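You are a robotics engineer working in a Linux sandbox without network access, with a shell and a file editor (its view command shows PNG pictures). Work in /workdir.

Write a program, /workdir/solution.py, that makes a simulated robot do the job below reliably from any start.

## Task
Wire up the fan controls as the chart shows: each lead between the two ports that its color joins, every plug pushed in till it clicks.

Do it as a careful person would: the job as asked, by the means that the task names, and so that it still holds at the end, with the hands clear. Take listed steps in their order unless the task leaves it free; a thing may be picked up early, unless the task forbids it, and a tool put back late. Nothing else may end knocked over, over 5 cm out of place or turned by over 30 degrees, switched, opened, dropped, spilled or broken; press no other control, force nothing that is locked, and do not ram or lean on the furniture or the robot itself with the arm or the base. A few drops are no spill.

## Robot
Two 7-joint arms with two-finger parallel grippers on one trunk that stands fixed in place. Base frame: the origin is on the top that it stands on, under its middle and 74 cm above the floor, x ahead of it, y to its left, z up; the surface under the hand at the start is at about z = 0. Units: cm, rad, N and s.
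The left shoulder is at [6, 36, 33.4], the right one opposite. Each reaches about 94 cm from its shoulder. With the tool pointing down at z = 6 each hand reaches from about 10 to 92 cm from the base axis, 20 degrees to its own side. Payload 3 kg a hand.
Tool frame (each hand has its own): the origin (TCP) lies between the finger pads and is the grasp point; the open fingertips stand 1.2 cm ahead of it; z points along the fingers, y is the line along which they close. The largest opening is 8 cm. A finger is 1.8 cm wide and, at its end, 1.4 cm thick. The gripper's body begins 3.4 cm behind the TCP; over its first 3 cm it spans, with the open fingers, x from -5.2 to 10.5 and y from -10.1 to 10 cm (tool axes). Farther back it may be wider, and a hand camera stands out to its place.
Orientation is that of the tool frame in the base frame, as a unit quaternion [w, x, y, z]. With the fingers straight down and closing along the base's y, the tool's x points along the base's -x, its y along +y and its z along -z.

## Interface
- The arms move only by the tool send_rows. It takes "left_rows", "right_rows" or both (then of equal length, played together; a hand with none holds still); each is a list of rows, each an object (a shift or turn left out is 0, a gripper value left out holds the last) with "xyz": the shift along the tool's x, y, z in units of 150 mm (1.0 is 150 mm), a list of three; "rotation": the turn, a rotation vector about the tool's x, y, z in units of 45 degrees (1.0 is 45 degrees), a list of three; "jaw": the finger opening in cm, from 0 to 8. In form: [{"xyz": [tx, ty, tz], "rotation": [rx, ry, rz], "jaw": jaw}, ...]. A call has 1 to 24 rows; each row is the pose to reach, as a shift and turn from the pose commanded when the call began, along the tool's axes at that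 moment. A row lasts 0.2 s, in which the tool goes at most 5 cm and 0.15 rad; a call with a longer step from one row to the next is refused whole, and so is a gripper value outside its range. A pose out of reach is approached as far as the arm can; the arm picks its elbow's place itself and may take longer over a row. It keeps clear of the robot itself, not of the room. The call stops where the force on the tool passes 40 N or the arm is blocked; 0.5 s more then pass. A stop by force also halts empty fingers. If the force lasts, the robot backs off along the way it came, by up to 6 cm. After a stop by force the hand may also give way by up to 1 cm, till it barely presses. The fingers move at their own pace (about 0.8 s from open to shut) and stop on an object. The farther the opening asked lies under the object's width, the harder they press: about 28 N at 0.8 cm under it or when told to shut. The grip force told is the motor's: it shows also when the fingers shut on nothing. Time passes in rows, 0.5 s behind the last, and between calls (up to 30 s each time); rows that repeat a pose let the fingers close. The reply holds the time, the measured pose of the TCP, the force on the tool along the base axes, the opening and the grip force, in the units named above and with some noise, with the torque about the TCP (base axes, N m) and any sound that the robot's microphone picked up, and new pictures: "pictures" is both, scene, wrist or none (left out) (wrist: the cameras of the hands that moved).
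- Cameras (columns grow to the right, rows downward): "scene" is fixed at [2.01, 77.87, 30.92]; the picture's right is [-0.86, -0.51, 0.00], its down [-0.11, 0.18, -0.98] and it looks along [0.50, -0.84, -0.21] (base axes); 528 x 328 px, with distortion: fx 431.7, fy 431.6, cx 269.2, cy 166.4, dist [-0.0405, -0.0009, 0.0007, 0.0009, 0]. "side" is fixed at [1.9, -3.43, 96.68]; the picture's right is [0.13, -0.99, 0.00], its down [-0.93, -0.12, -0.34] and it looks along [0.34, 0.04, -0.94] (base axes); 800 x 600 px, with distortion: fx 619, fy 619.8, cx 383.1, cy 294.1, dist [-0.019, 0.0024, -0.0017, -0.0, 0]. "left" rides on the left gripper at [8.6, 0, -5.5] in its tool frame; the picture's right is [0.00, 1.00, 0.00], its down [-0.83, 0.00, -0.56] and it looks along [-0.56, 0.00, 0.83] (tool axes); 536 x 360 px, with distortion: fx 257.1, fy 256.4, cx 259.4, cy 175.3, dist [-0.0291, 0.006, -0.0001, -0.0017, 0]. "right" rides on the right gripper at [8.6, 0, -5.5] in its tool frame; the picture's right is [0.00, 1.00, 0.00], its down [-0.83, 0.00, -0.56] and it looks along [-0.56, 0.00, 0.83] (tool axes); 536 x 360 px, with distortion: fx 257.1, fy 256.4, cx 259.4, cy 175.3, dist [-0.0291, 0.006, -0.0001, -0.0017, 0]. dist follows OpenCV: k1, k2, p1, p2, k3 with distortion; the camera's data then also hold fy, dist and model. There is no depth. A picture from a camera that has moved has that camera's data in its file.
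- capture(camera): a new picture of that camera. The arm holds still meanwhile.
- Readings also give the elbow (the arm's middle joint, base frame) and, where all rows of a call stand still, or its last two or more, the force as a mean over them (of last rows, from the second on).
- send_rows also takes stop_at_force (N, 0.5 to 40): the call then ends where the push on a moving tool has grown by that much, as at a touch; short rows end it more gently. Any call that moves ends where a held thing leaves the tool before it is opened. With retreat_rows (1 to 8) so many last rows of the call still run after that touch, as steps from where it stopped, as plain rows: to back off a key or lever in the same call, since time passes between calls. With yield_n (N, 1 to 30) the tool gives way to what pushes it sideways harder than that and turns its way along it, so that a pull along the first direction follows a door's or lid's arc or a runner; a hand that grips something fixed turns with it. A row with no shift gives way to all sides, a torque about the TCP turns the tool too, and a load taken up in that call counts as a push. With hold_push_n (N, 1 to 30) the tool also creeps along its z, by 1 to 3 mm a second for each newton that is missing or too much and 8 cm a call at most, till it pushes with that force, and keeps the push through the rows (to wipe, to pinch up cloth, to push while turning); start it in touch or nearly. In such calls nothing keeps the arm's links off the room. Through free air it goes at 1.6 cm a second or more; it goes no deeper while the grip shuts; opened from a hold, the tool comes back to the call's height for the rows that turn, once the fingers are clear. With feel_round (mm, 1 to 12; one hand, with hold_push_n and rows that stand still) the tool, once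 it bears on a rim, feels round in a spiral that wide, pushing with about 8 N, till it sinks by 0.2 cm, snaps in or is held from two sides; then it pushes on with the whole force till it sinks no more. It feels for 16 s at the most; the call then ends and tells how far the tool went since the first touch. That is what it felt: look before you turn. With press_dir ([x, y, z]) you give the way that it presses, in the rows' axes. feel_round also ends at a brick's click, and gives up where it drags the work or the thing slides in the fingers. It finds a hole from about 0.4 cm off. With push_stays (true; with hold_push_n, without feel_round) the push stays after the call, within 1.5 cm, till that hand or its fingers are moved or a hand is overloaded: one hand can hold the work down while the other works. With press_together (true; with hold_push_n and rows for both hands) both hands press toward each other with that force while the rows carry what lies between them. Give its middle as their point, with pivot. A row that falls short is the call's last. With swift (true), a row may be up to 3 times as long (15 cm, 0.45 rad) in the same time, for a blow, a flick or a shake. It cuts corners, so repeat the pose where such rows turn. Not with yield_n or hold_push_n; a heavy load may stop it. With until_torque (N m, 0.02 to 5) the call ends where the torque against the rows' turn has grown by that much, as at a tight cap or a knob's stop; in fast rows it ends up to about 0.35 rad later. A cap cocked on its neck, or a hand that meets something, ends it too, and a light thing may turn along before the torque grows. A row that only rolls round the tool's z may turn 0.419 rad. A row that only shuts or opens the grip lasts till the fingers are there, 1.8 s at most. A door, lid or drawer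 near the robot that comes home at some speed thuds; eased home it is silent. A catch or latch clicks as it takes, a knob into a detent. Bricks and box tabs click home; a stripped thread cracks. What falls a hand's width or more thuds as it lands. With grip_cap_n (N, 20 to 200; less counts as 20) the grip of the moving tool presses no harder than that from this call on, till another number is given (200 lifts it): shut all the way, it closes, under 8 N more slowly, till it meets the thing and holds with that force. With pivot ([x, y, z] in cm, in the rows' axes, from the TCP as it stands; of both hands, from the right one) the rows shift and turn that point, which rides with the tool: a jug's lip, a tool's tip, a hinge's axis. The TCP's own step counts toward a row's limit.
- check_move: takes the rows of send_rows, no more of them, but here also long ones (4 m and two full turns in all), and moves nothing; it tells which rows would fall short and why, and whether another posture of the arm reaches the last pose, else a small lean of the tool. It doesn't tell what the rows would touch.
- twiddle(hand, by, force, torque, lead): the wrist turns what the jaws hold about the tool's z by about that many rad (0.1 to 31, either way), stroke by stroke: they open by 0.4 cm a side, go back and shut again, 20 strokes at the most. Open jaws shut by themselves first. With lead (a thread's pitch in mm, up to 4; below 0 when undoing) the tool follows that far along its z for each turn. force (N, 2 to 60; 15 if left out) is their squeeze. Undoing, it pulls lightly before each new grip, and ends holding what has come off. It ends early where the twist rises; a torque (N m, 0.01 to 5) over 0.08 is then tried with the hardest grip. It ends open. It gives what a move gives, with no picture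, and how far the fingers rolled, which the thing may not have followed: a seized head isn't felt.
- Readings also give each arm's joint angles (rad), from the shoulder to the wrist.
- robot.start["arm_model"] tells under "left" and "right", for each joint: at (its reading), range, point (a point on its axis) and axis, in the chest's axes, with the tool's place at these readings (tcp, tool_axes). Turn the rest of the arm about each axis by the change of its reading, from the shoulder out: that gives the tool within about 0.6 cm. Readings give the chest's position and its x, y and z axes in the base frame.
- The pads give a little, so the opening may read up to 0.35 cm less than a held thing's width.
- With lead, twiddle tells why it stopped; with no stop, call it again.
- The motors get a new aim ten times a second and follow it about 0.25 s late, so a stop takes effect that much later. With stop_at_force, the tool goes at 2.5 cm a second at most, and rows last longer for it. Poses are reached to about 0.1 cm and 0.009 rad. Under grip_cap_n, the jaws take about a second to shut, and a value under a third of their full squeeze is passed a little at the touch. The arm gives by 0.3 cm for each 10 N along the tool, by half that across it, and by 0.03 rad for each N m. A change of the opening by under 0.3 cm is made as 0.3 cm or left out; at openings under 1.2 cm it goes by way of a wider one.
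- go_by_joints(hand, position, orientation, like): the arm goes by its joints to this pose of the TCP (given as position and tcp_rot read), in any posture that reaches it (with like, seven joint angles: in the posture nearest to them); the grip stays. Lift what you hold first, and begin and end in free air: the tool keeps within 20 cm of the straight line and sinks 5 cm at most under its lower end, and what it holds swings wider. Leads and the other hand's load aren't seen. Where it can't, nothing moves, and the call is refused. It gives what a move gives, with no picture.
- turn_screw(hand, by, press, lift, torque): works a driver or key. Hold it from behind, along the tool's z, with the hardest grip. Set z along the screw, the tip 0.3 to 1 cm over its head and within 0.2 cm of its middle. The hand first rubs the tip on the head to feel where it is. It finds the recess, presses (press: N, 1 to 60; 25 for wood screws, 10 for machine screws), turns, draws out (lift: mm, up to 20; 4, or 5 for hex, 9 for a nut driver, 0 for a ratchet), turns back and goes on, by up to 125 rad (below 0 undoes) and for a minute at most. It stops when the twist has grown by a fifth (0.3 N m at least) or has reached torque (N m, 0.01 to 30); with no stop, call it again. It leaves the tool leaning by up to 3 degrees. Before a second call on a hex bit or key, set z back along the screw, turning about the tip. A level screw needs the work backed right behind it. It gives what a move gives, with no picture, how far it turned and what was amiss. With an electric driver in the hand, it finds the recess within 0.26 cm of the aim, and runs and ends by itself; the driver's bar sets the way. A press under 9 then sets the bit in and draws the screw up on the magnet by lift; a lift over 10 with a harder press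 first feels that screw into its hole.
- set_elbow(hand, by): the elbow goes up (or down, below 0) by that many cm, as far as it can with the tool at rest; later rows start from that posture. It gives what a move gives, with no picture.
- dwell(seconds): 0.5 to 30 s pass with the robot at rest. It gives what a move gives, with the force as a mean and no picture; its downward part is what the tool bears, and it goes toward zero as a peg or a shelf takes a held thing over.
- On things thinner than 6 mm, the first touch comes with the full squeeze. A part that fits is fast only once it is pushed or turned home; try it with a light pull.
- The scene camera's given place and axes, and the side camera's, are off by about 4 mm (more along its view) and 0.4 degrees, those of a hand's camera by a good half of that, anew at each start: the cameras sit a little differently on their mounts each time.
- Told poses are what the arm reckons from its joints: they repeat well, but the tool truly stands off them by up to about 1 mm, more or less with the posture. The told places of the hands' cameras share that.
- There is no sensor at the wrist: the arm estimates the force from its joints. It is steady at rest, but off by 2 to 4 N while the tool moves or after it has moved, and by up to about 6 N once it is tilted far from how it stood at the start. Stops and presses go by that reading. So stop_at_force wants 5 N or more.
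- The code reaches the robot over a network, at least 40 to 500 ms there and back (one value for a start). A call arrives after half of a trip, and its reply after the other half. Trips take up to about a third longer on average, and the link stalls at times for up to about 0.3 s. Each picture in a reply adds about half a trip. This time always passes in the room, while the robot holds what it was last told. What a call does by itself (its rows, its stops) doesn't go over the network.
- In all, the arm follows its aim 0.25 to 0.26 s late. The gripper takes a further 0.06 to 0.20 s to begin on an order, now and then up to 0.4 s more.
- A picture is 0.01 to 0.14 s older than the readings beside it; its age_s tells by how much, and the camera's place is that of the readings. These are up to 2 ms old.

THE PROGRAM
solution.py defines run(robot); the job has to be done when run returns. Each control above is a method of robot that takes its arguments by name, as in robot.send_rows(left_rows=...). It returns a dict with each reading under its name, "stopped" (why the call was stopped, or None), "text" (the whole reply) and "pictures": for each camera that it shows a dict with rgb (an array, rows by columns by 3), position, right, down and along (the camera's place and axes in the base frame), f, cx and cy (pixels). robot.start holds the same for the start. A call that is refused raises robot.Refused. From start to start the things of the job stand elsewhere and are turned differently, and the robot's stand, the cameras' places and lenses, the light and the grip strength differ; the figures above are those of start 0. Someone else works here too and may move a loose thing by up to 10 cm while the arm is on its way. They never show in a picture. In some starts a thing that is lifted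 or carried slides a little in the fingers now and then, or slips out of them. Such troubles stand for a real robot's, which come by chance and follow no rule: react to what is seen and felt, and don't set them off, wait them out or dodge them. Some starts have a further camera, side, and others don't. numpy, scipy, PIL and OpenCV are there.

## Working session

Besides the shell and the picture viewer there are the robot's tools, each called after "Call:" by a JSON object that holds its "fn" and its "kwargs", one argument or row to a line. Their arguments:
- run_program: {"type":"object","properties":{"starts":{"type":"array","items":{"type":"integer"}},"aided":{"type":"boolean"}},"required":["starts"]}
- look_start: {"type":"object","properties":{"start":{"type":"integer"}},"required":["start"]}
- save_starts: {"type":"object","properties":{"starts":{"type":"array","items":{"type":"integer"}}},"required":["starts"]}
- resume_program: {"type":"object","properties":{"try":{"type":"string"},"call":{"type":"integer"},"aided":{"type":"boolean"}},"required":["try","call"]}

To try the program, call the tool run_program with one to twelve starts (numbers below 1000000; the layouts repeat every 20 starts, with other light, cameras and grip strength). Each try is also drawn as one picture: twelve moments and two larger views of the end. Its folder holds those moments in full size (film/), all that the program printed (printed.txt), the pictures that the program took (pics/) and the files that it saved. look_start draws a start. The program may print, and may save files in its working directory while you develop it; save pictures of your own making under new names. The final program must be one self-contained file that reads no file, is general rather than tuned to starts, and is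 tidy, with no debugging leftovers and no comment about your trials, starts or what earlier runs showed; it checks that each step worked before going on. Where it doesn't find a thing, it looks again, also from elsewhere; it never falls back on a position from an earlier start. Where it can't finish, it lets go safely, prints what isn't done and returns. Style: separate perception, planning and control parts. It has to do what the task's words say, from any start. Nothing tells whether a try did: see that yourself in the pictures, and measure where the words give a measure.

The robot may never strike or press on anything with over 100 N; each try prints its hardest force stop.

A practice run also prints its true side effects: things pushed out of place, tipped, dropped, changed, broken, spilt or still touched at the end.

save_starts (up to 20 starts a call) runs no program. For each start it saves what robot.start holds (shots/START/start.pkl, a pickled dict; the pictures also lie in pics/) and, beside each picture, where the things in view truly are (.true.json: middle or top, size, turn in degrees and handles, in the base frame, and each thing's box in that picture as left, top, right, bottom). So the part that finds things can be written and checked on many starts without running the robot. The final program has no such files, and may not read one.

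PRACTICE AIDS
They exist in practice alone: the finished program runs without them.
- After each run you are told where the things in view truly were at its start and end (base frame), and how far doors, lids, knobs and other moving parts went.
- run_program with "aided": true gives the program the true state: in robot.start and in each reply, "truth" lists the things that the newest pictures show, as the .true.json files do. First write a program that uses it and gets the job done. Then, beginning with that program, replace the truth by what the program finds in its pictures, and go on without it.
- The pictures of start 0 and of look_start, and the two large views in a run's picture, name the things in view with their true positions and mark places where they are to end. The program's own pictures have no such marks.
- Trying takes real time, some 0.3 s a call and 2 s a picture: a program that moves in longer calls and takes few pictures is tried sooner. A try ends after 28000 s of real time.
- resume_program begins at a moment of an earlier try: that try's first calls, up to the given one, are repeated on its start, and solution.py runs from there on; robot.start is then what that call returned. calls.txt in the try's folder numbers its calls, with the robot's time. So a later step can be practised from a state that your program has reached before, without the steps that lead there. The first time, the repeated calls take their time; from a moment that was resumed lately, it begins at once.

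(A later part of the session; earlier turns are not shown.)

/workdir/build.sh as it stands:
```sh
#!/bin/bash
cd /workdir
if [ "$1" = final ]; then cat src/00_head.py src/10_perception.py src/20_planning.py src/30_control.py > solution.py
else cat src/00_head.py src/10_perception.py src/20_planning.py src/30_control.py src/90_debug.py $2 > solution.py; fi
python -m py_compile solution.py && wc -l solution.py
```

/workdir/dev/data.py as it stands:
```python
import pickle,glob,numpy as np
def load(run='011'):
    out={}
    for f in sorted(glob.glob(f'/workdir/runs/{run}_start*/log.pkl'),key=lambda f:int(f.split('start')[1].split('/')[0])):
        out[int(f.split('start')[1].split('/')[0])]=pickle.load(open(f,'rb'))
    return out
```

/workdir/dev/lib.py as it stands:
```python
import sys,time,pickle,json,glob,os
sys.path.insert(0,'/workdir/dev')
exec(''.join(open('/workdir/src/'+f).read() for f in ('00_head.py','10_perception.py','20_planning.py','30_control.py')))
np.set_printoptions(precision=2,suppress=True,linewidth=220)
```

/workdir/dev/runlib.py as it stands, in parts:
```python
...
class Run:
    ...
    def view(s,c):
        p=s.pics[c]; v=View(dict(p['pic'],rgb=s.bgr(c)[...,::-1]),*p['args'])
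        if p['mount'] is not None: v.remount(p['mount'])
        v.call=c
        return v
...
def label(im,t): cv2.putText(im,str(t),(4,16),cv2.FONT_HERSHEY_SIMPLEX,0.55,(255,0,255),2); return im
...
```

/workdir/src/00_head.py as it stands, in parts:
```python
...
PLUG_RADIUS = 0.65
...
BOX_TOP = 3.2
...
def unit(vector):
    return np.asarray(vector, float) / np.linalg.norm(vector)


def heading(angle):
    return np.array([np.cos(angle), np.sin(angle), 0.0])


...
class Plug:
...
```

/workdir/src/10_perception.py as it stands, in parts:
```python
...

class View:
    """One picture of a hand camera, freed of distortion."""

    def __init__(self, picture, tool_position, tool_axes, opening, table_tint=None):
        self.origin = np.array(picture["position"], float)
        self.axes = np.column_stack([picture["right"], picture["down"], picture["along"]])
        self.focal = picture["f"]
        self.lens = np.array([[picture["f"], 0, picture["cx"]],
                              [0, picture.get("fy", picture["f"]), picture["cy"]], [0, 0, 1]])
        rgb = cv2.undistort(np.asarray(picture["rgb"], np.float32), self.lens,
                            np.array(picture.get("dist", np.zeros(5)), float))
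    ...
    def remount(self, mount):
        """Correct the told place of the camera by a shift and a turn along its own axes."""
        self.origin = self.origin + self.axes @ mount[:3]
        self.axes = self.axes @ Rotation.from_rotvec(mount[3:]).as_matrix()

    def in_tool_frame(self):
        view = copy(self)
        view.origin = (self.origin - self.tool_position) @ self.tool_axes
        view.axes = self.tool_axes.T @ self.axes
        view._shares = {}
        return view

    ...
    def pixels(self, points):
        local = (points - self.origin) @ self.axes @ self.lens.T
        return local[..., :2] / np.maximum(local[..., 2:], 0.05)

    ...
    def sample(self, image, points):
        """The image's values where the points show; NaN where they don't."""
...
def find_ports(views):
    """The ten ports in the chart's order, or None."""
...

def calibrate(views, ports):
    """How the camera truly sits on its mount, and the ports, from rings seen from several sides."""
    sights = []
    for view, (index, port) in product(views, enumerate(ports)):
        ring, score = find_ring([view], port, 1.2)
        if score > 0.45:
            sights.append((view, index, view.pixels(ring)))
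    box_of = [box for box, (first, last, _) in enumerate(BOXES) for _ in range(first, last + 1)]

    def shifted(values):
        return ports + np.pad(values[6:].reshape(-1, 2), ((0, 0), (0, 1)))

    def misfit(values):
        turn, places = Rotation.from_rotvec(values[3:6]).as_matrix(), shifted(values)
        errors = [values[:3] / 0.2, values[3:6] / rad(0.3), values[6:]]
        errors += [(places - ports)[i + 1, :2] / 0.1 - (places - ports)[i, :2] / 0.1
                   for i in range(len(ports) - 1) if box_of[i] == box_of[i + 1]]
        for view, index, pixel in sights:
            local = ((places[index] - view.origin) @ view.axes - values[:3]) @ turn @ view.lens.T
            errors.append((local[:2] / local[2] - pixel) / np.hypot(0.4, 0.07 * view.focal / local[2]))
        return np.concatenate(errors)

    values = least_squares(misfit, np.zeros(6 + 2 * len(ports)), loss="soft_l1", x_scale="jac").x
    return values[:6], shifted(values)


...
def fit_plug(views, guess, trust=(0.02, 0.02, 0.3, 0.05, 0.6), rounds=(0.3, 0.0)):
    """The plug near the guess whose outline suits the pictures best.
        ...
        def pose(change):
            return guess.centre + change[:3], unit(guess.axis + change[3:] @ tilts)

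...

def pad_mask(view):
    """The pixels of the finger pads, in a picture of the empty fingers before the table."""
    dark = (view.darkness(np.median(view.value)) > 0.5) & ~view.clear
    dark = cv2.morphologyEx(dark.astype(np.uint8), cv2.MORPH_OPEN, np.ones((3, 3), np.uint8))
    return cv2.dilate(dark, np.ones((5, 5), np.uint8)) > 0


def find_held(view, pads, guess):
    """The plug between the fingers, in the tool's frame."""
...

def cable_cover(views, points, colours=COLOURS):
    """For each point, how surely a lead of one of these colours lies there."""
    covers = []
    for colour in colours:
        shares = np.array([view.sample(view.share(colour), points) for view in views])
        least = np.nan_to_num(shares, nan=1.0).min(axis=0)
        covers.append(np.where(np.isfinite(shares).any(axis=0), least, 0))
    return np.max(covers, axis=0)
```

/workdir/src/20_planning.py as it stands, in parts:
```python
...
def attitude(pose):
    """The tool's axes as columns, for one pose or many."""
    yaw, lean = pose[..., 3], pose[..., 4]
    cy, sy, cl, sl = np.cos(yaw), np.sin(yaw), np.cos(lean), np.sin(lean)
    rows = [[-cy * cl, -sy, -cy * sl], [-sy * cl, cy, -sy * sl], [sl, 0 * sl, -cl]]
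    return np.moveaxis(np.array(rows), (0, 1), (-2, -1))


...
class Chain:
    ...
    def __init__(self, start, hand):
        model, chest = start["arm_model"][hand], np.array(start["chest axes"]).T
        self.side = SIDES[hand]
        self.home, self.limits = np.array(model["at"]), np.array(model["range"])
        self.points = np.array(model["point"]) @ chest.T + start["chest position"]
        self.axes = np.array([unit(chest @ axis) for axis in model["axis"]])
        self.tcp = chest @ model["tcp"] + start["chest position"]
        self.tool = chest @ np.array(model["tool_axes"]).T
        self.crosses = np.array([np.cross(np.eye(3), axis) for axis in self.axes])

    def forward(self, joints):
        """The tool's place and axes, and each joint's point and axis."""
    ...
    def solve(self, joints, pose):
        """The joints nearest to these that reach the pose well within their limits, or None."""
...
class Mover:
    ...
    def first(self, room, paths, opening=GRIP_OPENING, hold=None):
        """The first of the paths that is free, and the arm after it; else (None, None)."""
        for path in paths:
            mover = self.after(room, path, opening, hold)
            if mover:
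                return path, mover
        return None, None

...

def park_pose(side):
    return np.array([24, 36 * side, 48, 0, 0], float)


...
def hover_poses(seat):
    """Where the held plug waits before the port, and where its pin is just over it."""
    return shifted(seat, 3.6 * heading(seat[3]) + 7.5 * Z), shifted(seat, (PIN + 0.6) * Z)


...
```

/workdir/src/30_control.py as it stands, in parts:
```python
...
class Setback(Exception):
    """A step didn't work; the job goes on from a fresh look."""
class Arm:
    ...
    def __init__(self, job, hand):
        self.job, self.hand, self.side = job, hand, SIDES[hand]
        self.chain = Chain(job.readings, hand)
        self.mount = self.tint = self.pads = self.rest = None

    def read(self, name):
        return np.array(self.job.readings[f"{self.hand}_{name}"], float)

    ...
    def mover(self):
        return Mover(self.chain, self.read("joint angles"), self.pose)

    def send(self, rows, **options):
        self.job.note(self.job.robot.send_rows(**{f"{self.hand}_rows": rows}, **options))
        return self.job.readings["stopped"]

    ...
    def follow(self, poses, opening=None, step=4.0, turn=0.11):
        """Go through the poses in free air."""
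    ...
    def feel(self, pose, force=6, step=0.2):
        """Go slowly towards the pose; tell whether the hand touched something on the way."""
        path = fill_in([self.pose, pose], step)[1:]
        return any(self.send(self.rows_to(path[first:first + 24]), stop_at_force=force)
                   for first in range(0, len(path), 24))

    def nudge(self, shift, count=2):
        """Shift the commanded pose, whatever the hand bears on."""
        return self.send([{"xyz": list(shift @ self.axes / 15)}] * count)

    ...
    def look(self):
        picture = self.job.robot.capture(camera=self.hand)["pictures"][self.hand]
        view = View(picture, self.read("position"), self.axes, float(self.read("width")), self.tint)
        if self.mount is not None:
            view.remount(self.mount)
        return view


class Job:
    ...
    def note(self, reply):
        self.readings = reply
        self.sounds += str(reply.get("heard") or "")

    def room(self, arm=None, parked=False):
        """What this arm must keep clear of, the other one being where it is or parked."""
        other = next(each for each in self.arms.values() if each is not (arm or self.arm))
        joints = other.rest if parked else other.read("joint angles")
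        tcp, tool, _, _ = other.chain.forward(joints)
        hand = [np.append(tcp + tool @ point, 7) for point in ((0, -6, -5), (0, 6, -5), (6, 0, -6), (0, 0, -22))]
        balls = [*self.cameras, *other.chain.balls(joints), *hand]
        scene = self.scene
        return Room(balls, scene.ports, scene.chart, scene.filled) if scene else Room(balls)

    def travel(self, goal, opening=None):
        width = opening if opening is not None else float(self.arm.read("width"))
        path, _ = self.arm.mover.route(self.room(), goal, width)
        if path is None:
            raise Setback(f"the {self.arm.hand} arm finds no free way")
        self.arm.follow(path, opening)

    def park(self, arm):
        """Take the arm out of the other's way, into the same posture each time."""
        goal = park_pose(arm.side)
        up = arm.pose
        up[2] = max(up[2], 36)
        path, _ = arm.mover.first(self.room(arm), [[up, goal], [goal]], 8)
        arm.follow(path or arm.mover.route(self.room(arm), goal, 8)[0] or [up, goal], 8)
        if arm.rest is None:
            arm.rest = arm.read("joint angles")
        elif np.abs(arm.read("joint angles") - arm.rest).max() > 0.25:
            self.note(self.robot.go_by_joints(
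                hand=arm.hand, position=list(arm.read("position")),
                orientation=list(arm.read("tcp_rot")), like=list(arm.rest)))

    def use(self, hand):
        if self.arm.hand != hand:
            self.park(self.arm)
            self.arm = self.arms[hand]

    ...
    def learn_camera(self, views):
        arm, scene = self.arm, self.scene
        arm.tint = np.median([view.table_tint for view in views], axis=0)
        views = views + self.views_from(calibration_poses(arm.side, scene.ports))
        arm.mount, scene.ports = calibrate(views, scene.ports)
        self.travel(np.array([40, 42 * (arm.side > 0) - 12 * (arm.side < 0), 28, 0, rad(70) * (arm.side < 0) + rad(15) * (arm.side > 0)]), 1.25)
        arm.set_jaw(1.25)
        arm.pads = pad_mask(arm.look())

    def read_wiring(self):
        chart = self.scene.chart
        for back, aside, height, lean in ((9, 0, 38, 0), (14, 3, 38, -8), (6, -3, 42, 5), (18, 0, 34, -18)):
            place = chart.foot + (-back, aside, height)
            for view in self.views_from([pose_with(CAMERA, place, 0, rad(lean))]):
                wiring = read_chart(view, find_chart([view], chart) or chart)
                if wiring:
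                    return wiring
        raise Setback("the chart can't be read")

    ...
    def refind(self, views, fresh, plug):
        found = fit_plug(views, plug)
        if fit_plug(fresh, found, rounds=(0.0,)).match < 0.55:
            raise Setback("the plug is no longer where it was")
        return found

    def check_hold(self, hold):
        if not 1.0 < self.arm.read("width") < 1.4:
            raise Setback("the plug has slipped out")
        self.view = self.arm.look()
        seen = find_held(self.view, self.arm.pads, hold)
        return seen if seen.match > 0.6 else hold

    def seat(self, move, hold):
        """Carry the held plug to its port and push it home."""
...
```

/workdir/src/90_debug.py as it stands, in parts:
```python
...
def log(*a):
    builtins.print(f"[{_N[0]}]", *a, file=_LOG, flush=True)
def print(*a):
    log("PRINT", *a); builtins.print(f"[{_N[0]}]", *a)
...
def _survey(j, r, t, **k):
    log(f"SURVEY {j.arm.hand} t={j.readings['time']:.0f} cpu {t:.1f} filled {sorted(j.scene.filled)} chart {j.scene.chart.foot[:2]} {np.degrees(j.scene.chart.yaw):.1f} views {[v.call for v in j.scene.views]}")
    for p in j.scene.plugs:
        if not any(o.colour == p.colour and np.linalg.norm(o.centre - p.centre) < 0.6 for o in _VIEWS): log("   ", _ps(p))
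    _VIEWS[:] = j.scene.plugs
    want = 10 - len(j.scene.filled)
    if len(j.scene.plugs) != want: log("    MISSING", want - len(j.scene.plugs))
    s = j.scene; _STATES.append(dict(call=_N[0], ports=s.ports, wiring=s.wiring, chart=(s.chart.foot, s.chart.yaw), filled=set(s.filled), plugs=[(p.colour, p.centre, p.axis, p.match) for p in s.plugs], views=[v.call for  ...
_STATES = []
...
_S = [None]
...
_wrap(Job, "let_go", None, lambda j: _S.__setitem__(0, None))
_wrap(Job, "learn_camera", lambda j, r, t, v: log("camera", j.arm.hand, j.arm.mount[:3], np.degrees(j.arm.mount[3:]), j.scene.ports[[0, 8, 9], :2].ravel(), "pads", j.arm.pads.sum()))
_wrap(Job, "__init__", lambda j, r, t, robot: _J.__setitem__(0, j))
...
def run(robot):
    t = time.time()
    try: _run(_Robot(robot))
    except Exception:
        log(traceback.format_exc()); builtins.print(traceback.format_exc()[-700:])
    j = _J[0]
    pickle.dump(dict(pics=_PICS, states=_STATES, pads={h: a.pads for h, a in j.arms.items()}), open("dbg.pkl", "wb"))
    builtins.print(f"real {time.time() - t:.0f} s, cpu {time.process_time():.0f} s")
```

View /workdir/tmp/a.png

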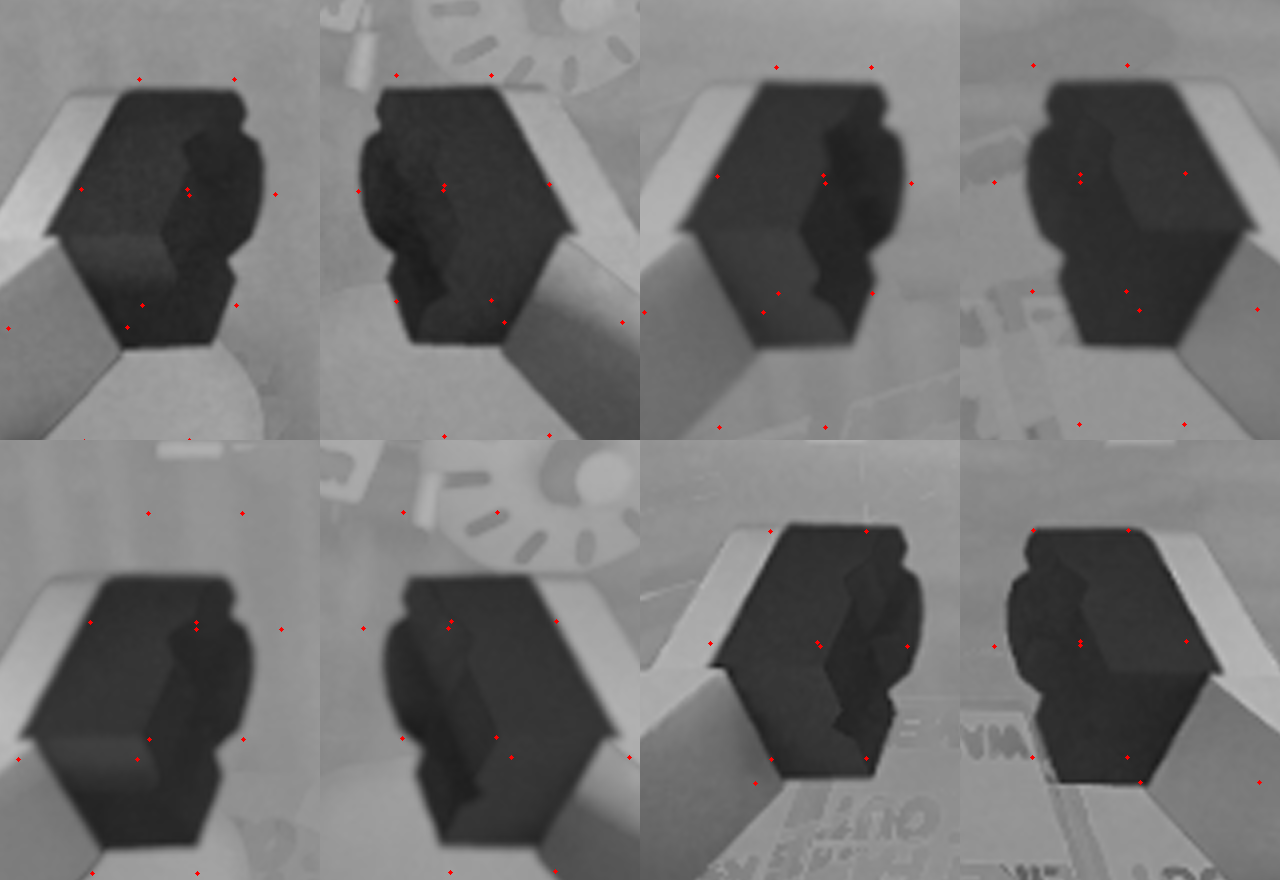

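```bash
cd /workdir/dev && cat tc.py | head -40; python - <<'E'
import pickle
d=pickle.load(open('/workdir/runs/011_start1/log.pkl','rb'))
print(type(d), d.keys() if isinstance(d,dict) else [ (type(x), list(x.keys()) if isinstance(x,dict) else len(x)) for x in d][:3])
E
```

```text
import sys,time; sys.path.insert(0,'dev')
from data import *
exec(open('src/00_head.py').read()+open('src/10_perception.py').read())
np.set_printoptions(precision=2,suppress=True,linewidth=200)
def mk(e,tint=None): return View(e['pic'],*e['tool'],e['width'],tint)
def calibrate(views,ports):
    sights=[]
    for v in views:
        for i,p in enumerate(ports):
            r,s=find_ring([v],p,1.2)
            if s>0.45: sights.append((v,i,v.pixels(r)))
    def misfit(x):
        turn=Rotation.from_rotvec(x[3:6]).as_matrix(); P=ports+np.c_[x[6:].reshape(-1,2),np.zeros(10)]
        out=[]
        for v,i,px in sights:
            l=((P[i]-v.origin)@v.axes-x[:3])@turn@v.lens.T
            out.append((l[:2]/l[2]-px)/np.hypot(0.4,0.07*v.focal/l[2]))
        return np.r_[np.ravel(out),x[:3]/0.2,x[3:6]/rad(.3),x[6:]/1.0]
    r=least_squares(misfit,np.zeros(26),loss='soft_l1',x_scale='jac')
    return r.x,len(sights),np.sqrt((r.fun**2).mean())
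for s,L in load().items():
    V=[mk(e) for e in L[:3]]; P=find_ports(V); A=V+[mk(e,V[0].table_tint) for e in L[4:]]
    x,n,rms=calibrate(A,P); Q=P+np.c_[x[6:].reshape(-1,2),np.zeros(10)]
    for v in A: v.origin=v.origin+v.axes@x[:3]; v.axes=v.axes@Rotation.from_rotvec(x[3:6]).as_matrix()
    E=[]
    for k in (1,3):
        col=L[3+k]['tag'].split()[1]; vs=A[2+k:4+k]
        for t in L[3+k]['truth']:
            if 'plug' in t['name'] and all(np.isfinite(v.sample(v.value,np.array([t['centre']]))).all() for v in vs):
                c=np.array(t['centre']); p=fit_plug(vs,Plug(t['name'].split()[0],c+[.3,.3,0],Y*np.sign(c[1]))); E.append([*(p.centre-c),np.degrees(np.arcsin(-p.axis[2])),p.match])
    E=np.array(E); print(s,L[0]['hand'],x[:3],np.degrees(x[3:6]),n,round(rms,2),Q[[0,8,9],:2].ravel(),'|',len(E),np.median(E,0),E.std(0)[:4])
<class 'list'> [(<class 'dict'>, ['tag', 'hand', 'pic', 'truth', 'tool', 'width', 'q']), (<class 'dict'>, ['tag', 'hand', 'pic', 'truth', 'tool', 'width', 'q']), (<class 'dict'>, ['tag', 'hand', 'pic', 'truth', 'tool', 'width', 'q'])]
```

```bash
cd /workdir/dev && cat > tpad.py <<'E'
from runlib import *
from data import load
def pad_corners(views, corner):
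    light=np.max([v.value/np.median(v.value) for v in views],axis=0)
    out=[]
    for side in (-1,1):
        u,v=views[0].in_tool_frame().pixels(corner*(1,side,1))
        x0,y0=int(u)-40-20*-side,int(v)-30
        patch=cv2.resize(light[y0:y0+75,x0:x0+80],None,fx=4,fy=4,interpolation=cv2.INTER_LINEAR)
        lo,hi=np.percentile(patch,(8,75))
        lab,_=ndimage.label(patch<(lo+hi)/2)
        rows,cols=np.nonzero(lab==np.bincount(lab[lab>0]).argmax())
        out.append((x0+((cols.max()+1 if side<0 else cols.min()))/4-.5, y0+rows.min()/4-.5))
    return np.array(out)
sets=[]
for s,L in load().items():
    mk=lambda e,t=None: View(e['pic'],*e['tool'],e['width'],t)
    V=[mk(e) for e in L[:3]]; P=find_ports(V); A=V+[mk(e,V[0].table_tint) for e in L[4:]]
    sets.append((s,A,[v for v,e in zip(A,L[:3]+L[4:]) if e['width']>7.9],P))
for name in ('012_start0','012_start12'):
    r=Run(name); P=None
    for calls in ((4,6,8,11,13),(21,23,25,28,30)):
        V=[r.view(c) for c in calls]; P=find_ports(V[:3]); sets.append((name,V,V,P))
for s,A,W,P in sets:
    c=pad_corners(W,np.array([0.8,4,1.2]))
    m,Q=calibrate(A,P); v=copy(W[0]); v.remount(m); v=v.in_tool_frame()
    pts=[]
    for px in c:
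        ray=v.ray(px); pts.append(v.origin+ray*(1.2-v.origin[2])/ray[2])
    print(s,len(W),m[:3],np.degrees(m[3:]),'|',pts[0][:2],pts[1][:2], 'cam',v.origin)
E
python tpad.py
```

```text
1 7 [ 0.2  -0.04  0.05] [-0.07  0.    0.13] | [ 0.65 -3.75] [0.66 3.67] cam [ 8.57  0.18 -5.45]
3 7 [ 0.11  0.21 -0.14] [-0.25 -0.05  0.  ] | [ 0.84 -3.55] [0.8  3.79] cam [ 8.49  0.19 -5.6 ]
4 7 [0.03 0.   0.13] [-0.03 -0.02 -0.15] | [ 0.82 -3.62] [0.85 3.67] cam [ 8.46  0.03 -5.33]
5 7 [ 0.07 -0.02 -0.11] [-0.06  0.02  0.05] | [ 0.42 -3.74] [0.45 3.64] cam [ 8.56  0.1  -5.56]
6 7 [-0.12  0.14 -0.11] [-0.    0.3  -0.05] | [ 0.68 -3.7 ] [0.71 3.74] cam [ 8.47 -0.12 -5.6 ]
9 7 [ 0.03 -0.06  0.35] [-0.1  -0.16  0.06] | [ 0.84 -3.72] [0.84 3.57] cam [ 8.49  0.09 -5.04]
11 7 [ 0.2  -0.06  0.53] [-0.32  0.05  0.08] | [ 0.9 -3.5] [0.89 3.73] cam [ 8.36  0.22 -4.92]
14 7 [ 0.15 -0.21  0.33] [0.03 0.19 0.03] | [ 1.06 -3.53] [1.05 3.69] cam [ 8.6   0.18 -5.  ]
16 7 [0.02 0.05 0.24] [-0.18 -0.21  0.15] | [ 0.57 -3.78] [0.58 3.63] cam [ 8.23 -0.07 -5.29]
19 7 [-0.19 -0.16  0.01] [0.16 0.09 0.11] | [ 0.79 -3.7 ] [0.8  3.61] cam [ 8.68 -0.27 -5.34]
012_start0 5 [0.13 0.11 0.04] [ 0.04 -0.02 -0.04] | [ 0.63 -3.63] [0.63 3.8 ] cam [ 8.44  0.15 -5.43]
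012_start0 5 [-0.06  0.12  0.43] [-0.18  0.04  0.07] | [ 0.66 -3.62] [0.64 3.76] cam [ 8.14 -0.01 -5.17]
012_start12 5 [ 0.02 -0.25  0.65] [-0.06  0.16 -0.06] | [ 0.71 -3.63] [0.71 3.64] cam [ 8.38 -0.03 -4.78]
012_start12 5 [ 0.    0.04 -0.01] [-0.05 -0.2  -0.18] | [ 0.91 -3.49] [0.87 3.74] cam [ 8.56  0.09 -5.36]
```

```bash
cd /workdir && python - <<'E'
import re
p='src/10_perception.py'; s=open(p).read()
s=s.replace('''def calibrate(views, ports):
    """How the camera truly sits on its mount, and the ports, from rings seen from several sides."""
    sights = []
''','''def pad_corners(views):
    """Where the tips of the open finger pads show: they alone are dark in every picture."""
    light = np.max([view.value / np.median(view.value) for view in views], axis=0)
    corners = []
    for side in (-1, 1):
        left, top = (views[0].in_tool_frame().pixels(PAD_CORNER * (1, side, 1))
                     + (20 * side - 40, -30)).astype(int)
        patch = cv2.resize(light[top:top + 75, left:left + 80], None, fx=4, fy=4)
        labels, _ = ndimage.label(patch < np.percentile(patch, (8, 75)).mean())
        rows, columns = np.nonzero(labels == np.bincount(labels[labels > 0]).argmax())
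        inner = columns.min() if side > 0 else columns.max() + 1
        corners.append((left + inner / 4 - 0.5, top + rows.min() / 4 - 0.5))
    return np.array(corners)


def calibrate(views, ports):
    """How the camera truly sits on its mount, and the ports.

    The pictures show the ports' rings from several sides, and the open fingers.
    """
    own, corners = views[0].in_tool_frame(), pad_corners(views)
    sights = []
''')
s=s.replace('''        for view, index, pixel in sights:
            local = ((places[index] - view.origin) @ view.axes - values[:3]) @ turn @ view.lens.T
            errors.append((local[:2] / local[2] - pixel) / np.hypot(0.4, 0.07 * view.focal / local[2]))
''','''        marks = [(view, places[index], pixel, 0.07) for view, index, pixel in sights]
        marks += [(own, PAD_CORNER * (1, side, 1), pixel, 0.02) for side, pixel in zip((-1, 1), corners)]
        for view, point, pixel, slack in marks:
            local = ((point - view.origin) @ view.axes - values[:3]) @ turn @ view.lens.T
            errors.append((local[:2] / local[2] - pixel) / np.hypot(0.4, slack * view.focal / local[2]))
''')
s=s.replace('''

class View:''','''PAD_CORNER = np.array([0.75, 3.67, 1.2])    # an open finger pad's inner corner, in the tool's frame


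class View:''',1)
open(p,'w').write(s)
E
cd dev && cat > tpad2.py <<'E'
from runlib import *
from data import load
for s,L in load().items():
    mk=lambda e,t=None: View(e['pic'],*e['tool'],e['width'],t)
    V=[mk(e) for e in L[:3]]; P=find_ports(V); A=V+[mk(e,V[0].table_tint) for e in L[4:]]
    m,Q=calibrate(A,P)
    for v in A: v.remount(m)
    E=[]
    for k in (1,3):
        vs=A[2+k:4+k]
        for t in L[3+k]['truth']:
            if 'plug' in t['name'] and all(np.isfinite(v.sample(v.value,np.array([t['centre']]))).all() for v in vs):
                c=np.array(t['centre']); p=fit_plug(vs,Plug(t['name'].split()[0],c+[.3,.3,0],Y*np.sign(c[1]))); E.append([*(p.centre-c),np.degrees(np.arcsin(-p.axis[2])),p.match])
    E=np.array(E);print(s,m[:3],np.degrees(m[3:]),Q[[0,8,9],:2].ravel(),len(E),np.median(E,0),E.std(0)[:4])
r=Run('012_start12')
for calls in ((4,6,8,11,13),(21,23,25,28,30)):
    V=[r.view(c) for c in calls]; P=find_ports(V[:3]); m,Q=calibrate(V,P); print(m[:3],np.degrees(m[3:]),Q[[0,8,9],:2].ravel())
    for p in r.pics.values():
        if p['mount'] is not None and p['hand']==r.pics[calls[0]]['hand']: p['mount']=m
pickle.dump(r.d,open(r.dir+'/dbg.pkl','wb'))
E
python tpad2.py; python th.py 012_start12 >/dev/null
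```

```text
1 [ 0.23 -0.1   0.06] [-0.11 -0.02  0.11] [ 25.97  26.37  26.02 -24.51  38.81 -26.5 ] 7 [-0.04  0.1  -0.09  2.75  0.91] [0.05 0.17 0.19 3.32]
3 [-0.01  0.26 -0.13] [-0.23  0.05  0.05] [ 25.75  26.63  25.86 -24.43  38.66 -26.44] 7 [-0.08  0.08 -0.06  2.81  0.93] [0.07 0.13 0.14 2.82]
4 [0.01 0.06 0.12] [-0.   -0.01 -0.12] [ 25.93  26.57  26.   -24.52  38.78 -26.54] 5 [-0.02  0.05  0.03  3.37  0.91] [0.04 0.11 0.08 4.09]
5 [ 0.1  -0.34 -0.22] [-0.51  0.07  0.08] [ 25.98  26.4   25.96 -24.59  38.78 -26.63] 7 [-0.   -0.03 -0.03  1.23  0.91] [0.1  0.1  0.24 5.75]
6 [-0.15  0.15 -0.05] [ 0.11  0.32 -0.05] [ 25.79  26.42  25.94 -24.6   38.79 -26.57] 5 [ 0.06  0.02 -0.14  1.62  0.93] [0.04 0.08 0.11 1.55]
9 [ 0.1  -0.    0.35] [-0.1  -0.17  0.06] [ 25.91  26.46  25.94 -24.54  38.73 -26.57] 10 [-0.05  0.07 -0.07  4.24  0.91] [0.23 0.16 0.54 4.91]
11 [0.09 0.01 0.49] [-0.38  0.06  0.08] [ 25.89  26.6   25.88 -24.51  38.69 -26.55] 8 [-0.06  0.05 -0.03  2.64  0.92] [0.07 0.19 0.21 2.38]
14 [0.07 0.01 0.35] [0.14 0.18 0.03] [ 25.89  26.62  25.98 -24.48  38.79 -26.5 ] 8 [-0.05  0.13  0.05  2.36  0.92] [0.07 0.05 0.13 2.63]
16 [ 0.1  -0.08  0.22] [-0.29 -0.26  0.13] [ 26.03  26.44  26.07 -24.56  38.86 -26.58] 8 [ 0.08 -0.17 -0.2   1.4   0.92] [0.05 0.22 0.2  3.83]
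19 [-0.15 -0.14  0.  ] [0.15 0.07 0.11] [ 25.93  16.46  25.95 -34.55  38.76 -36.54] 8 [ 0.02 -0.03  0.02  2.05  0.91] [0.06 0.07 0.08 2.33]
[ 0.02 -0.32  0.6 ] [-0.17  0.17 -0.05] [ 25.95  26.51  26.05 -24.47  38.84 -26.45]
[-0.12  0.14 -0.04] [ 0.08 -0.05 -0.13] [ 25.88  26.72  25.85 -24.37  38.65 -26.39]
```

View /workdir/tmp/a.png

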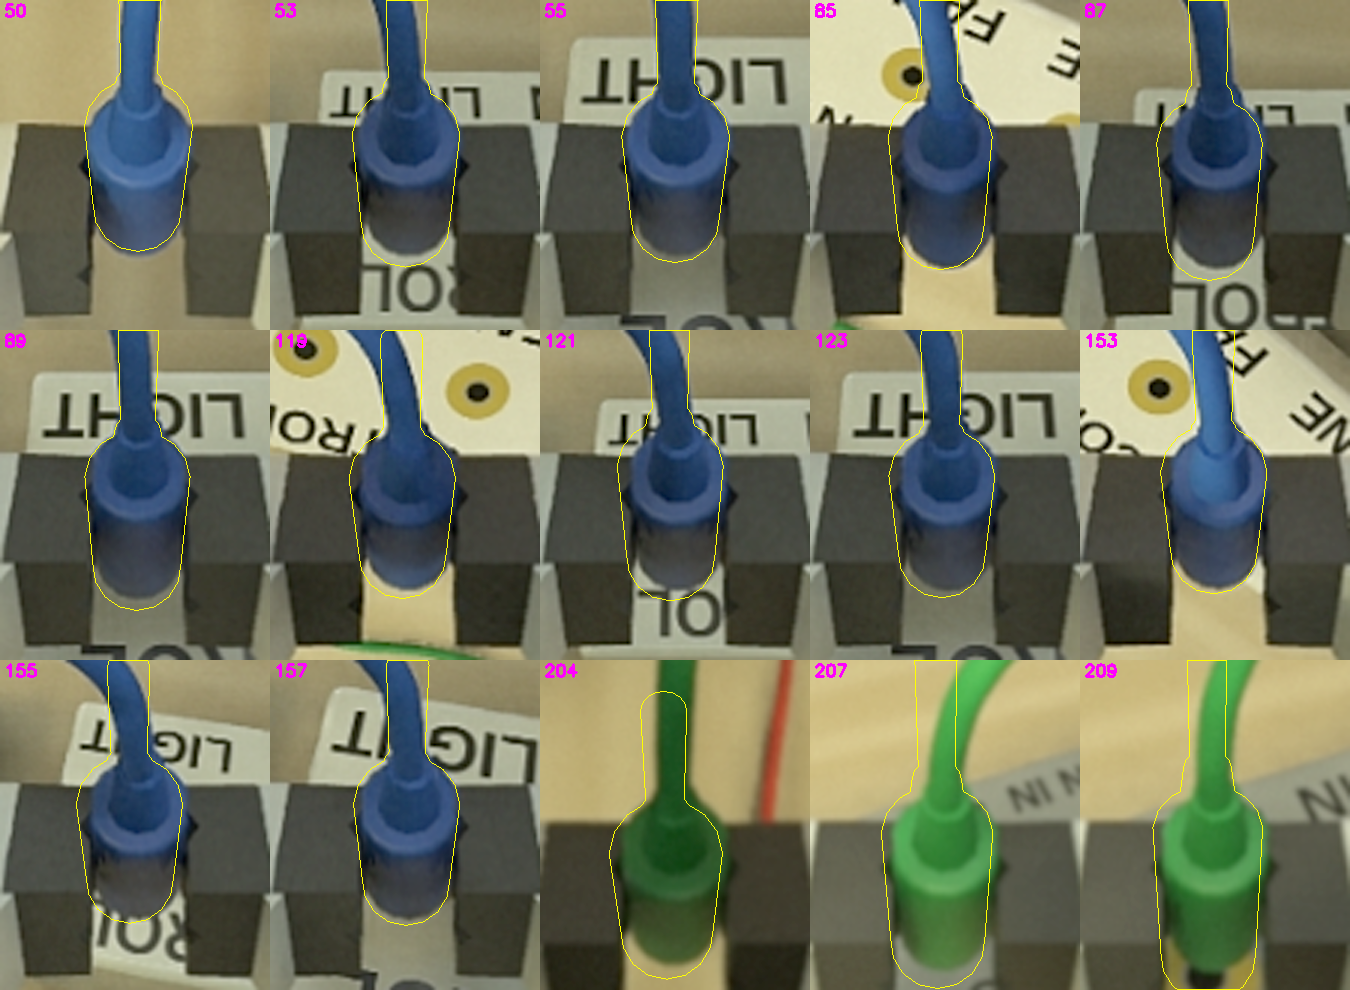

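```bash
cd /workdir && python - <<'E'
p='src/10_perception.py'; s=open(p).read()
a=s.index('def pad_mask(view):'); b=s.index('def cable_cover(')
s=s[:a]+'''def settled(plug):
    """The plug laid flat, if it lies on the table or on a box as far as pictures can tell."""
    for ground in (0, BOX_TOP):
        if plug.centre[2] - ground < 0.85 and abs(plug.axis[2]) < 0.15 and plug.centre[2] > ground:
            return Plug(plug.colour, np.append(plug.centre[:2], ground + PLUG_RADIUS),
                        unit(plug.axis * (1, 1, 0)), plug.match)
    return plug


'''+s[b:]
open(p,'w').write(s)
p='src/20_planning.py'; s=open(p).read()
s=s.replace('''def park_pose(side):
    return np.array([24, 36 * side, 48, 0, 0], float)
''','''def park_pose(side):
    return np.array([26, 37 * side, 50, 0, 0], float)
''')
s=s.replace('''        self.crosses = np.array([np.cross(np.eye(3), axis) for axis in self.axes])
''','''        self.crosses = np.array([np.cross(np.eye(3), axis) for axis in self.axes])
        self.rest = self.solve(np.array([0, -1.1, 0, 2.5, 0, 1.8, 0]), park_pose(self.side))
''')
open(p,'w').write(s)
p='src/30_control.py'; s=open(p).read()
s=s.replace("self.mount = self.tint = self.pads = self.rest = None","self.mount = self.tint = None")
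s=s.replace("other.rest if parked","other.chain.rest if parked")
a=s.index('    def park(self, arm):'); b=s.index('    def use(self, hand):')
s=s[:a]+'''    def park(self, arm):
        """Take the arm out of the other's way, into the same posture each time."""
        ups = [np.array([*arm.pose[:2], max(arm.pose[2], height), *arm.pose[3:]]) for height in (36, 30)]
        path, _ = arm.mover.first(self.room(arm), [[up] for up in ups], 8)
        arm.follow(path or ups[-1:], 8)
        goal = park_pose(arm.side)
        self.note(self.robot.go_by_joints(
            hand=arm.hand, position=list(goal[:3]), like=list(arm.chain.rest),
            orientation=list(np.roll(Rotation.from_matrix(attitude(goal)).as_quat(), 1))))

'''+s[b:]
a=s.index("        self.travel(np.array([40, 42"); b=s.index('\n    def read_wiring')
s=s[:a]+s[b:]
s=s.replace('''            raise Setback("the plug is no longer where it was")
        return found''','''            raise Setback("the plug is no longer where it was")
        return settled(found)''')
s=s.replace('''        seen = find_held(self.view, self.arm.pads, hold)
        return seen if seen.match > 0.6 else hold''','''        return hold''')
open(p,'w').write(s)
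p='src/90_debug.py'; s=open(p).read()
s=s.replace(', "pads", j.arm.pads.sum()','').replace(', rest={h: a.rest for h, a in j.arms.items()}','').replace(', pads={h: a.pads for h, a in j.arms.items()}','')
open(p,'w').write(s)
E
cat > tmp/exp1.py <<'E'
def _probe(j, seat):
    arm = j.arm; _S[0] = None
    hover = hover_poses(seat)[1]; h = heading(seat[3]); l = np.cross(Z, h)
    def state():
        arm.look(); t = min([t for t in _T[0] if "plug" in t["name"]], key=lambda t: np.linalg.norm(t["centre"] - arm.pose[:3]))
        return f"true {t['centre']} tilt {t.get('tilt')} inhand {(t['centre'] - arm.pose[:3]) @ arm.axes}"
    log("hover", hover, state())
    for name, d in (("x", h), ("y", l)):
        res = []
        for o in (-0.45, -0.3, -0.2, -0.1, 0, 0.1, 0.2, 0.3, 0.45):
            arm.follow([shifted(hover, o * d)])
            arm.feel(shifted(seat, o * d + 0.1 * Z), force=5, step=0.15)
            res.append(f"{o}: {arm.pose[2] - seat[2]:.2f}")
            arm.follow([shifted(hover, o * d)])
        log(name, res, state())
    for o, mm in (((0.4, 0), 6), ((-0.6, 0), 8), ((0, 0.5), 6), ((0.8, 0), 12)):
        d = o[0] * h + o[1] * l
        arm.follow([shifted(hover, d)])
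        arm.feel(shifted(seat, d + 0.1 * Z), force=5, step=0.15)
        t = j.readings["time"]
        arm.send([{}] * 3, hold_push_n=8, feel_round=mm, press_dir=list(-Z @ arm.axes))
        log("round", o, mm, f"{j.readings['time'] - t:.1f}s", arm.pose[:3] - seat[:3], arm.read("force"), state())
        arm.follow([shifted(arm.pose, 1.6 * Z), hover])
    arm.feel(shifted(seat, 0.1 * Z), force=5, step=0.15)
    for i in range(12):
        arm.nudge(-0.1 * Z); log("nudge", arm.pose[:3] - seat[:3], arm.read("force"))
        if "snap" in j.sounds: break
    log(state())
    raise KeyboardInterrupt
Job.push_home = _probe
_run2 = run
def run(robot):
    try: _run2(robot)
    except KeyboardInterrupt: pass
E
./build.sh x tmp/exp1.py
```

```text
1527 solution.py
```

Call:
{"fn": "run_program", "kwargs": {
  "starts": [12,0,4],
  "aided": true
}}

```text
start 12: the program ran to its end; ended at 246 s after 143 calls; force stops 0; side effects: fw blue lead a is still touched; picture: runs/013_start12/film.png
truly, at the start (base frame, cm): blue lead middle [33.2, 1.0, 0.3]; blue plug middle [33.9, 19.1, 0.6], turned 177.0 degrees; blue plug middle [32.7, -17.2, 0.6], turned -1.0 degrees; green lead middle [39.8, 7.3, 0.3]; green plug middle [39.5, 25.5, 0.6], turned -180.0 degrees; green plug middle [40.2, -10.8, 0.6], turned 2.0 degrees; red lead middle [42.9, 0.9, 0.3]; red plug middle [43.2, 19.1, 0.6], turned 179.0 degrees; red plug middle [42.9, -17.3, 0.6], turned 0.0 degrees; yellow lead middle [46.1, 1.0, 0.3]; yellow plug middle [46.2, 19.2, 0.6], turned 179.0 degrees; yellow plug middle [46.2, -17.2, 0.6], turned 1.0 degrees; black lead middle [49.7, 1.0, 0.3]; black plug middle [49.8, 19.2, 0.6], turned 179.0 degrees; black plug middle [49.8, -17.2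, 0.6], turned 1.0 degrees; wiring chart middle [62.3, -0.8, 13.3], turned -91.0 degrees
truly, at the end (base frame, cm): blue lead middle [26.0, -2.6, 7.2]; blue plug middle [26.0, 7.5, 5.0], turned 171.0 degrees; blue plug middle [32.7, -16.5, 1.0], turned -6.0 degrees; green lead middle [39.8, 7.3, 0.3]; green plug middle [39.5, 25.5, 0.6], turned -180.0 degrees; green plug middle [40.2, -10.8, 0.6], turned 2.0 degrees; red lead middle [42.9, 0.9, 0.3]; red plug middle [43.2, 19.1, 0.6], turned 179.0 degrees; red plug middle [42.9, -17.3, 0.6], turned 0.0 degrees; yellow lead middle [46.1, 1.0, 0.3]; yellow plug middle [46.2, 19.2, 0.6], turned 179.0 degrees; yellow plug middle [46.2, -17.2, 0.6], turned 1.0 degrees; black lead middle [49.7, 1.0, 0.3]; black plug middle [49.8, 19.2, 0.6], turned 179.0 degrees; black plug middle [49.8, -17.2, 0.6], turned 1.0 degrees; wiring chart middle [62.3, -0.8, 13.3], turned -91.0 degrees

start 0: the program ran to its end; ended at 271 s after 146 calls; force stops 0; side effects: fw blue lead b is still touched; picture: runs/013_start0/film.png
truly, at the start (base frame, cm): blue lead middle [34.1, 5.0, 0.3]; blue plug middle [35.3, 23.1, 0.6], turned 176.0 degrees; blue plug middle [33.0, -13.2, 0.6], turned -3.0 degrees; green lead middle [38.2, -1.2, 0.3]; green plug middle [37.4, 17.0, 0.6], turned -178.0 degrees; green plug middle [39.0, -19.4, 0.6], turned 3.0 degrees; red lead middle [43.5, 7.7, 0.3]; red plug middle [45.1, 25.8, 0.6], turned 174.0 degrees; red plug middle [42.0, -10.5, 0.6], turned -4.0 degrees; yellow lead middle [44.5, 0.3, 0.3]; yellow plug middle [45.1, 18.4, 0.6], turned 177.0 degrees; yellow plug middle [44.1, -17.9, 0.6], turned -1.0 degrees; black lead middle [53.2, 0.5, 0.4]; black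 plug middle [48.8, 17.9, 0.6], turned -169.0 degrees; black plug middle [57.7, -16.8, 0.7], turned 1.0 degrees; wiring chart middle [63.4, 10.7, 13.3], turned -92.0 degrees
truly, at the end (base frame, cm): blue lead middle [26.9, 11.0, 6.9]; blue plug middle [36.2, 23.8, 0.9], turned 154.0 degrees; blue plug middle [26.4, -0.5, 5.7], turned 11.0 degrees; green lead middle [38.2, -1.2, 0.3]; green plug middle [37.4, 17.0, 0.6], turned -178.0 degrees; green plug middle [39.0, -19.4, 0.6], turned 3.0 degrees; red lead middle [43.5, 7.7, 0.3]; red plug middle [45.1, 25.8, 0.6], turned 174.0 degrees; red plug middle [42.0, -10.5, 0.6], turned -4.0 degrees; yellow lead middle [44.5, 0.3, 0.3]; yellow plug middle [45.1, 18.4, 0.6], turned 177.0 degrees; yellow plug middle [44.1, -17.9, 0.6], turned -1.0 degrees; black lead middle [53.2, 0.5, 0.4]; black plug middle [48.8, 17.9, 0.6], turned -169.0 degrees; black plug middle [57.7, -16.8, 0.7], turned 1.0 degrees; wiring chart middle [63.4, 10.7, 13.3], turned -92.0 degrees

start 4: the program ran to its end; ended at 280 s after 143 calls; force stops 0; side effects: fw red lead a is still touched; picture: runs/013_start4/film.png
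truly, at the start (base frame, cm): blue lead middle [33.4, 1.0, 0.3]; blue plug middle [32.6, 19.1, 0.6], turned -178.0 degrees; blue plug middle [34.3, -17.2, 0.6], turned 3.0 degrees; green lead middle [37.4, -0.9, 0.3]; green plug middle [38.0, 17.3, 0.7], turned -175.0 degrees; green plug middle [37.2, -19.0, 0.6], turned -1.0 degrees; red lead middle [38.7, 6.5, 0.3]; red plug middle [36.8, 24.5, 0.6], turned -175.0 degrees; red plug middle [40.9, -11.6, 0.6], turned 7.0 degrees; yellow lead middle [46.5, -8.5, 0.3]; yellow plug middle [46.0, 9.7, 0.6], turned -179.0 degrees; yellow plug middle [47.3, -26.6, 0.6], turned 3.0 degrees; black lead middle [48.5, 6.5, 0.3]; black plug middle [48.8, 24.7, 0.6], turned 179.0 degrees; black plug middle [48.3, -11.7, 0.6], turned 0.0 degrees; wiring chart middle [62.9, 6.8, 13.3], turned -93.0 degrees
truly, at the end (base frame, cm): blue lead middle [33.4, 1.0, 0.3]; blue plug middle [32.6, 19.1, 0.7], turned 178.0 degrees; blue plug middle [34.2, -17.2, 0.7], turned 9.0 degrees; green lead middle [37.1, -0.8, 0.8]; green plug middle [37.4, 17.3, 0.7], turned 1.0 degrees; green plug middle [36.3, -19.0, 0.7], turned 180.0 degrees; red lead middle [27.8, 6.4, 4.8]; red plug middle [25.8, 17.8, 5.6], turned -178.0 degrees; red plug middle [38.6, -6.2, 0.7], turned 44.0 degrees; yellow lead middle [46.5, -8.5, 0.3]; yellow plug middle [46.0, 9.7, 0.6], turned -179.0 degrees; yellow plug middle [47.3, -26.6, 0.6], turned 3.0 degrees; black lead middle [48.5, 6.5, 0.3]; black plug middle [48.8, 24.7, 0.6], turned 179.0 degrees; black plug middle [48.3, -11.7, 0.6], turned 0.0 degrees; wiring chart middle [62.9, 6.8, 13.3], turned -93.0 degrees
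```

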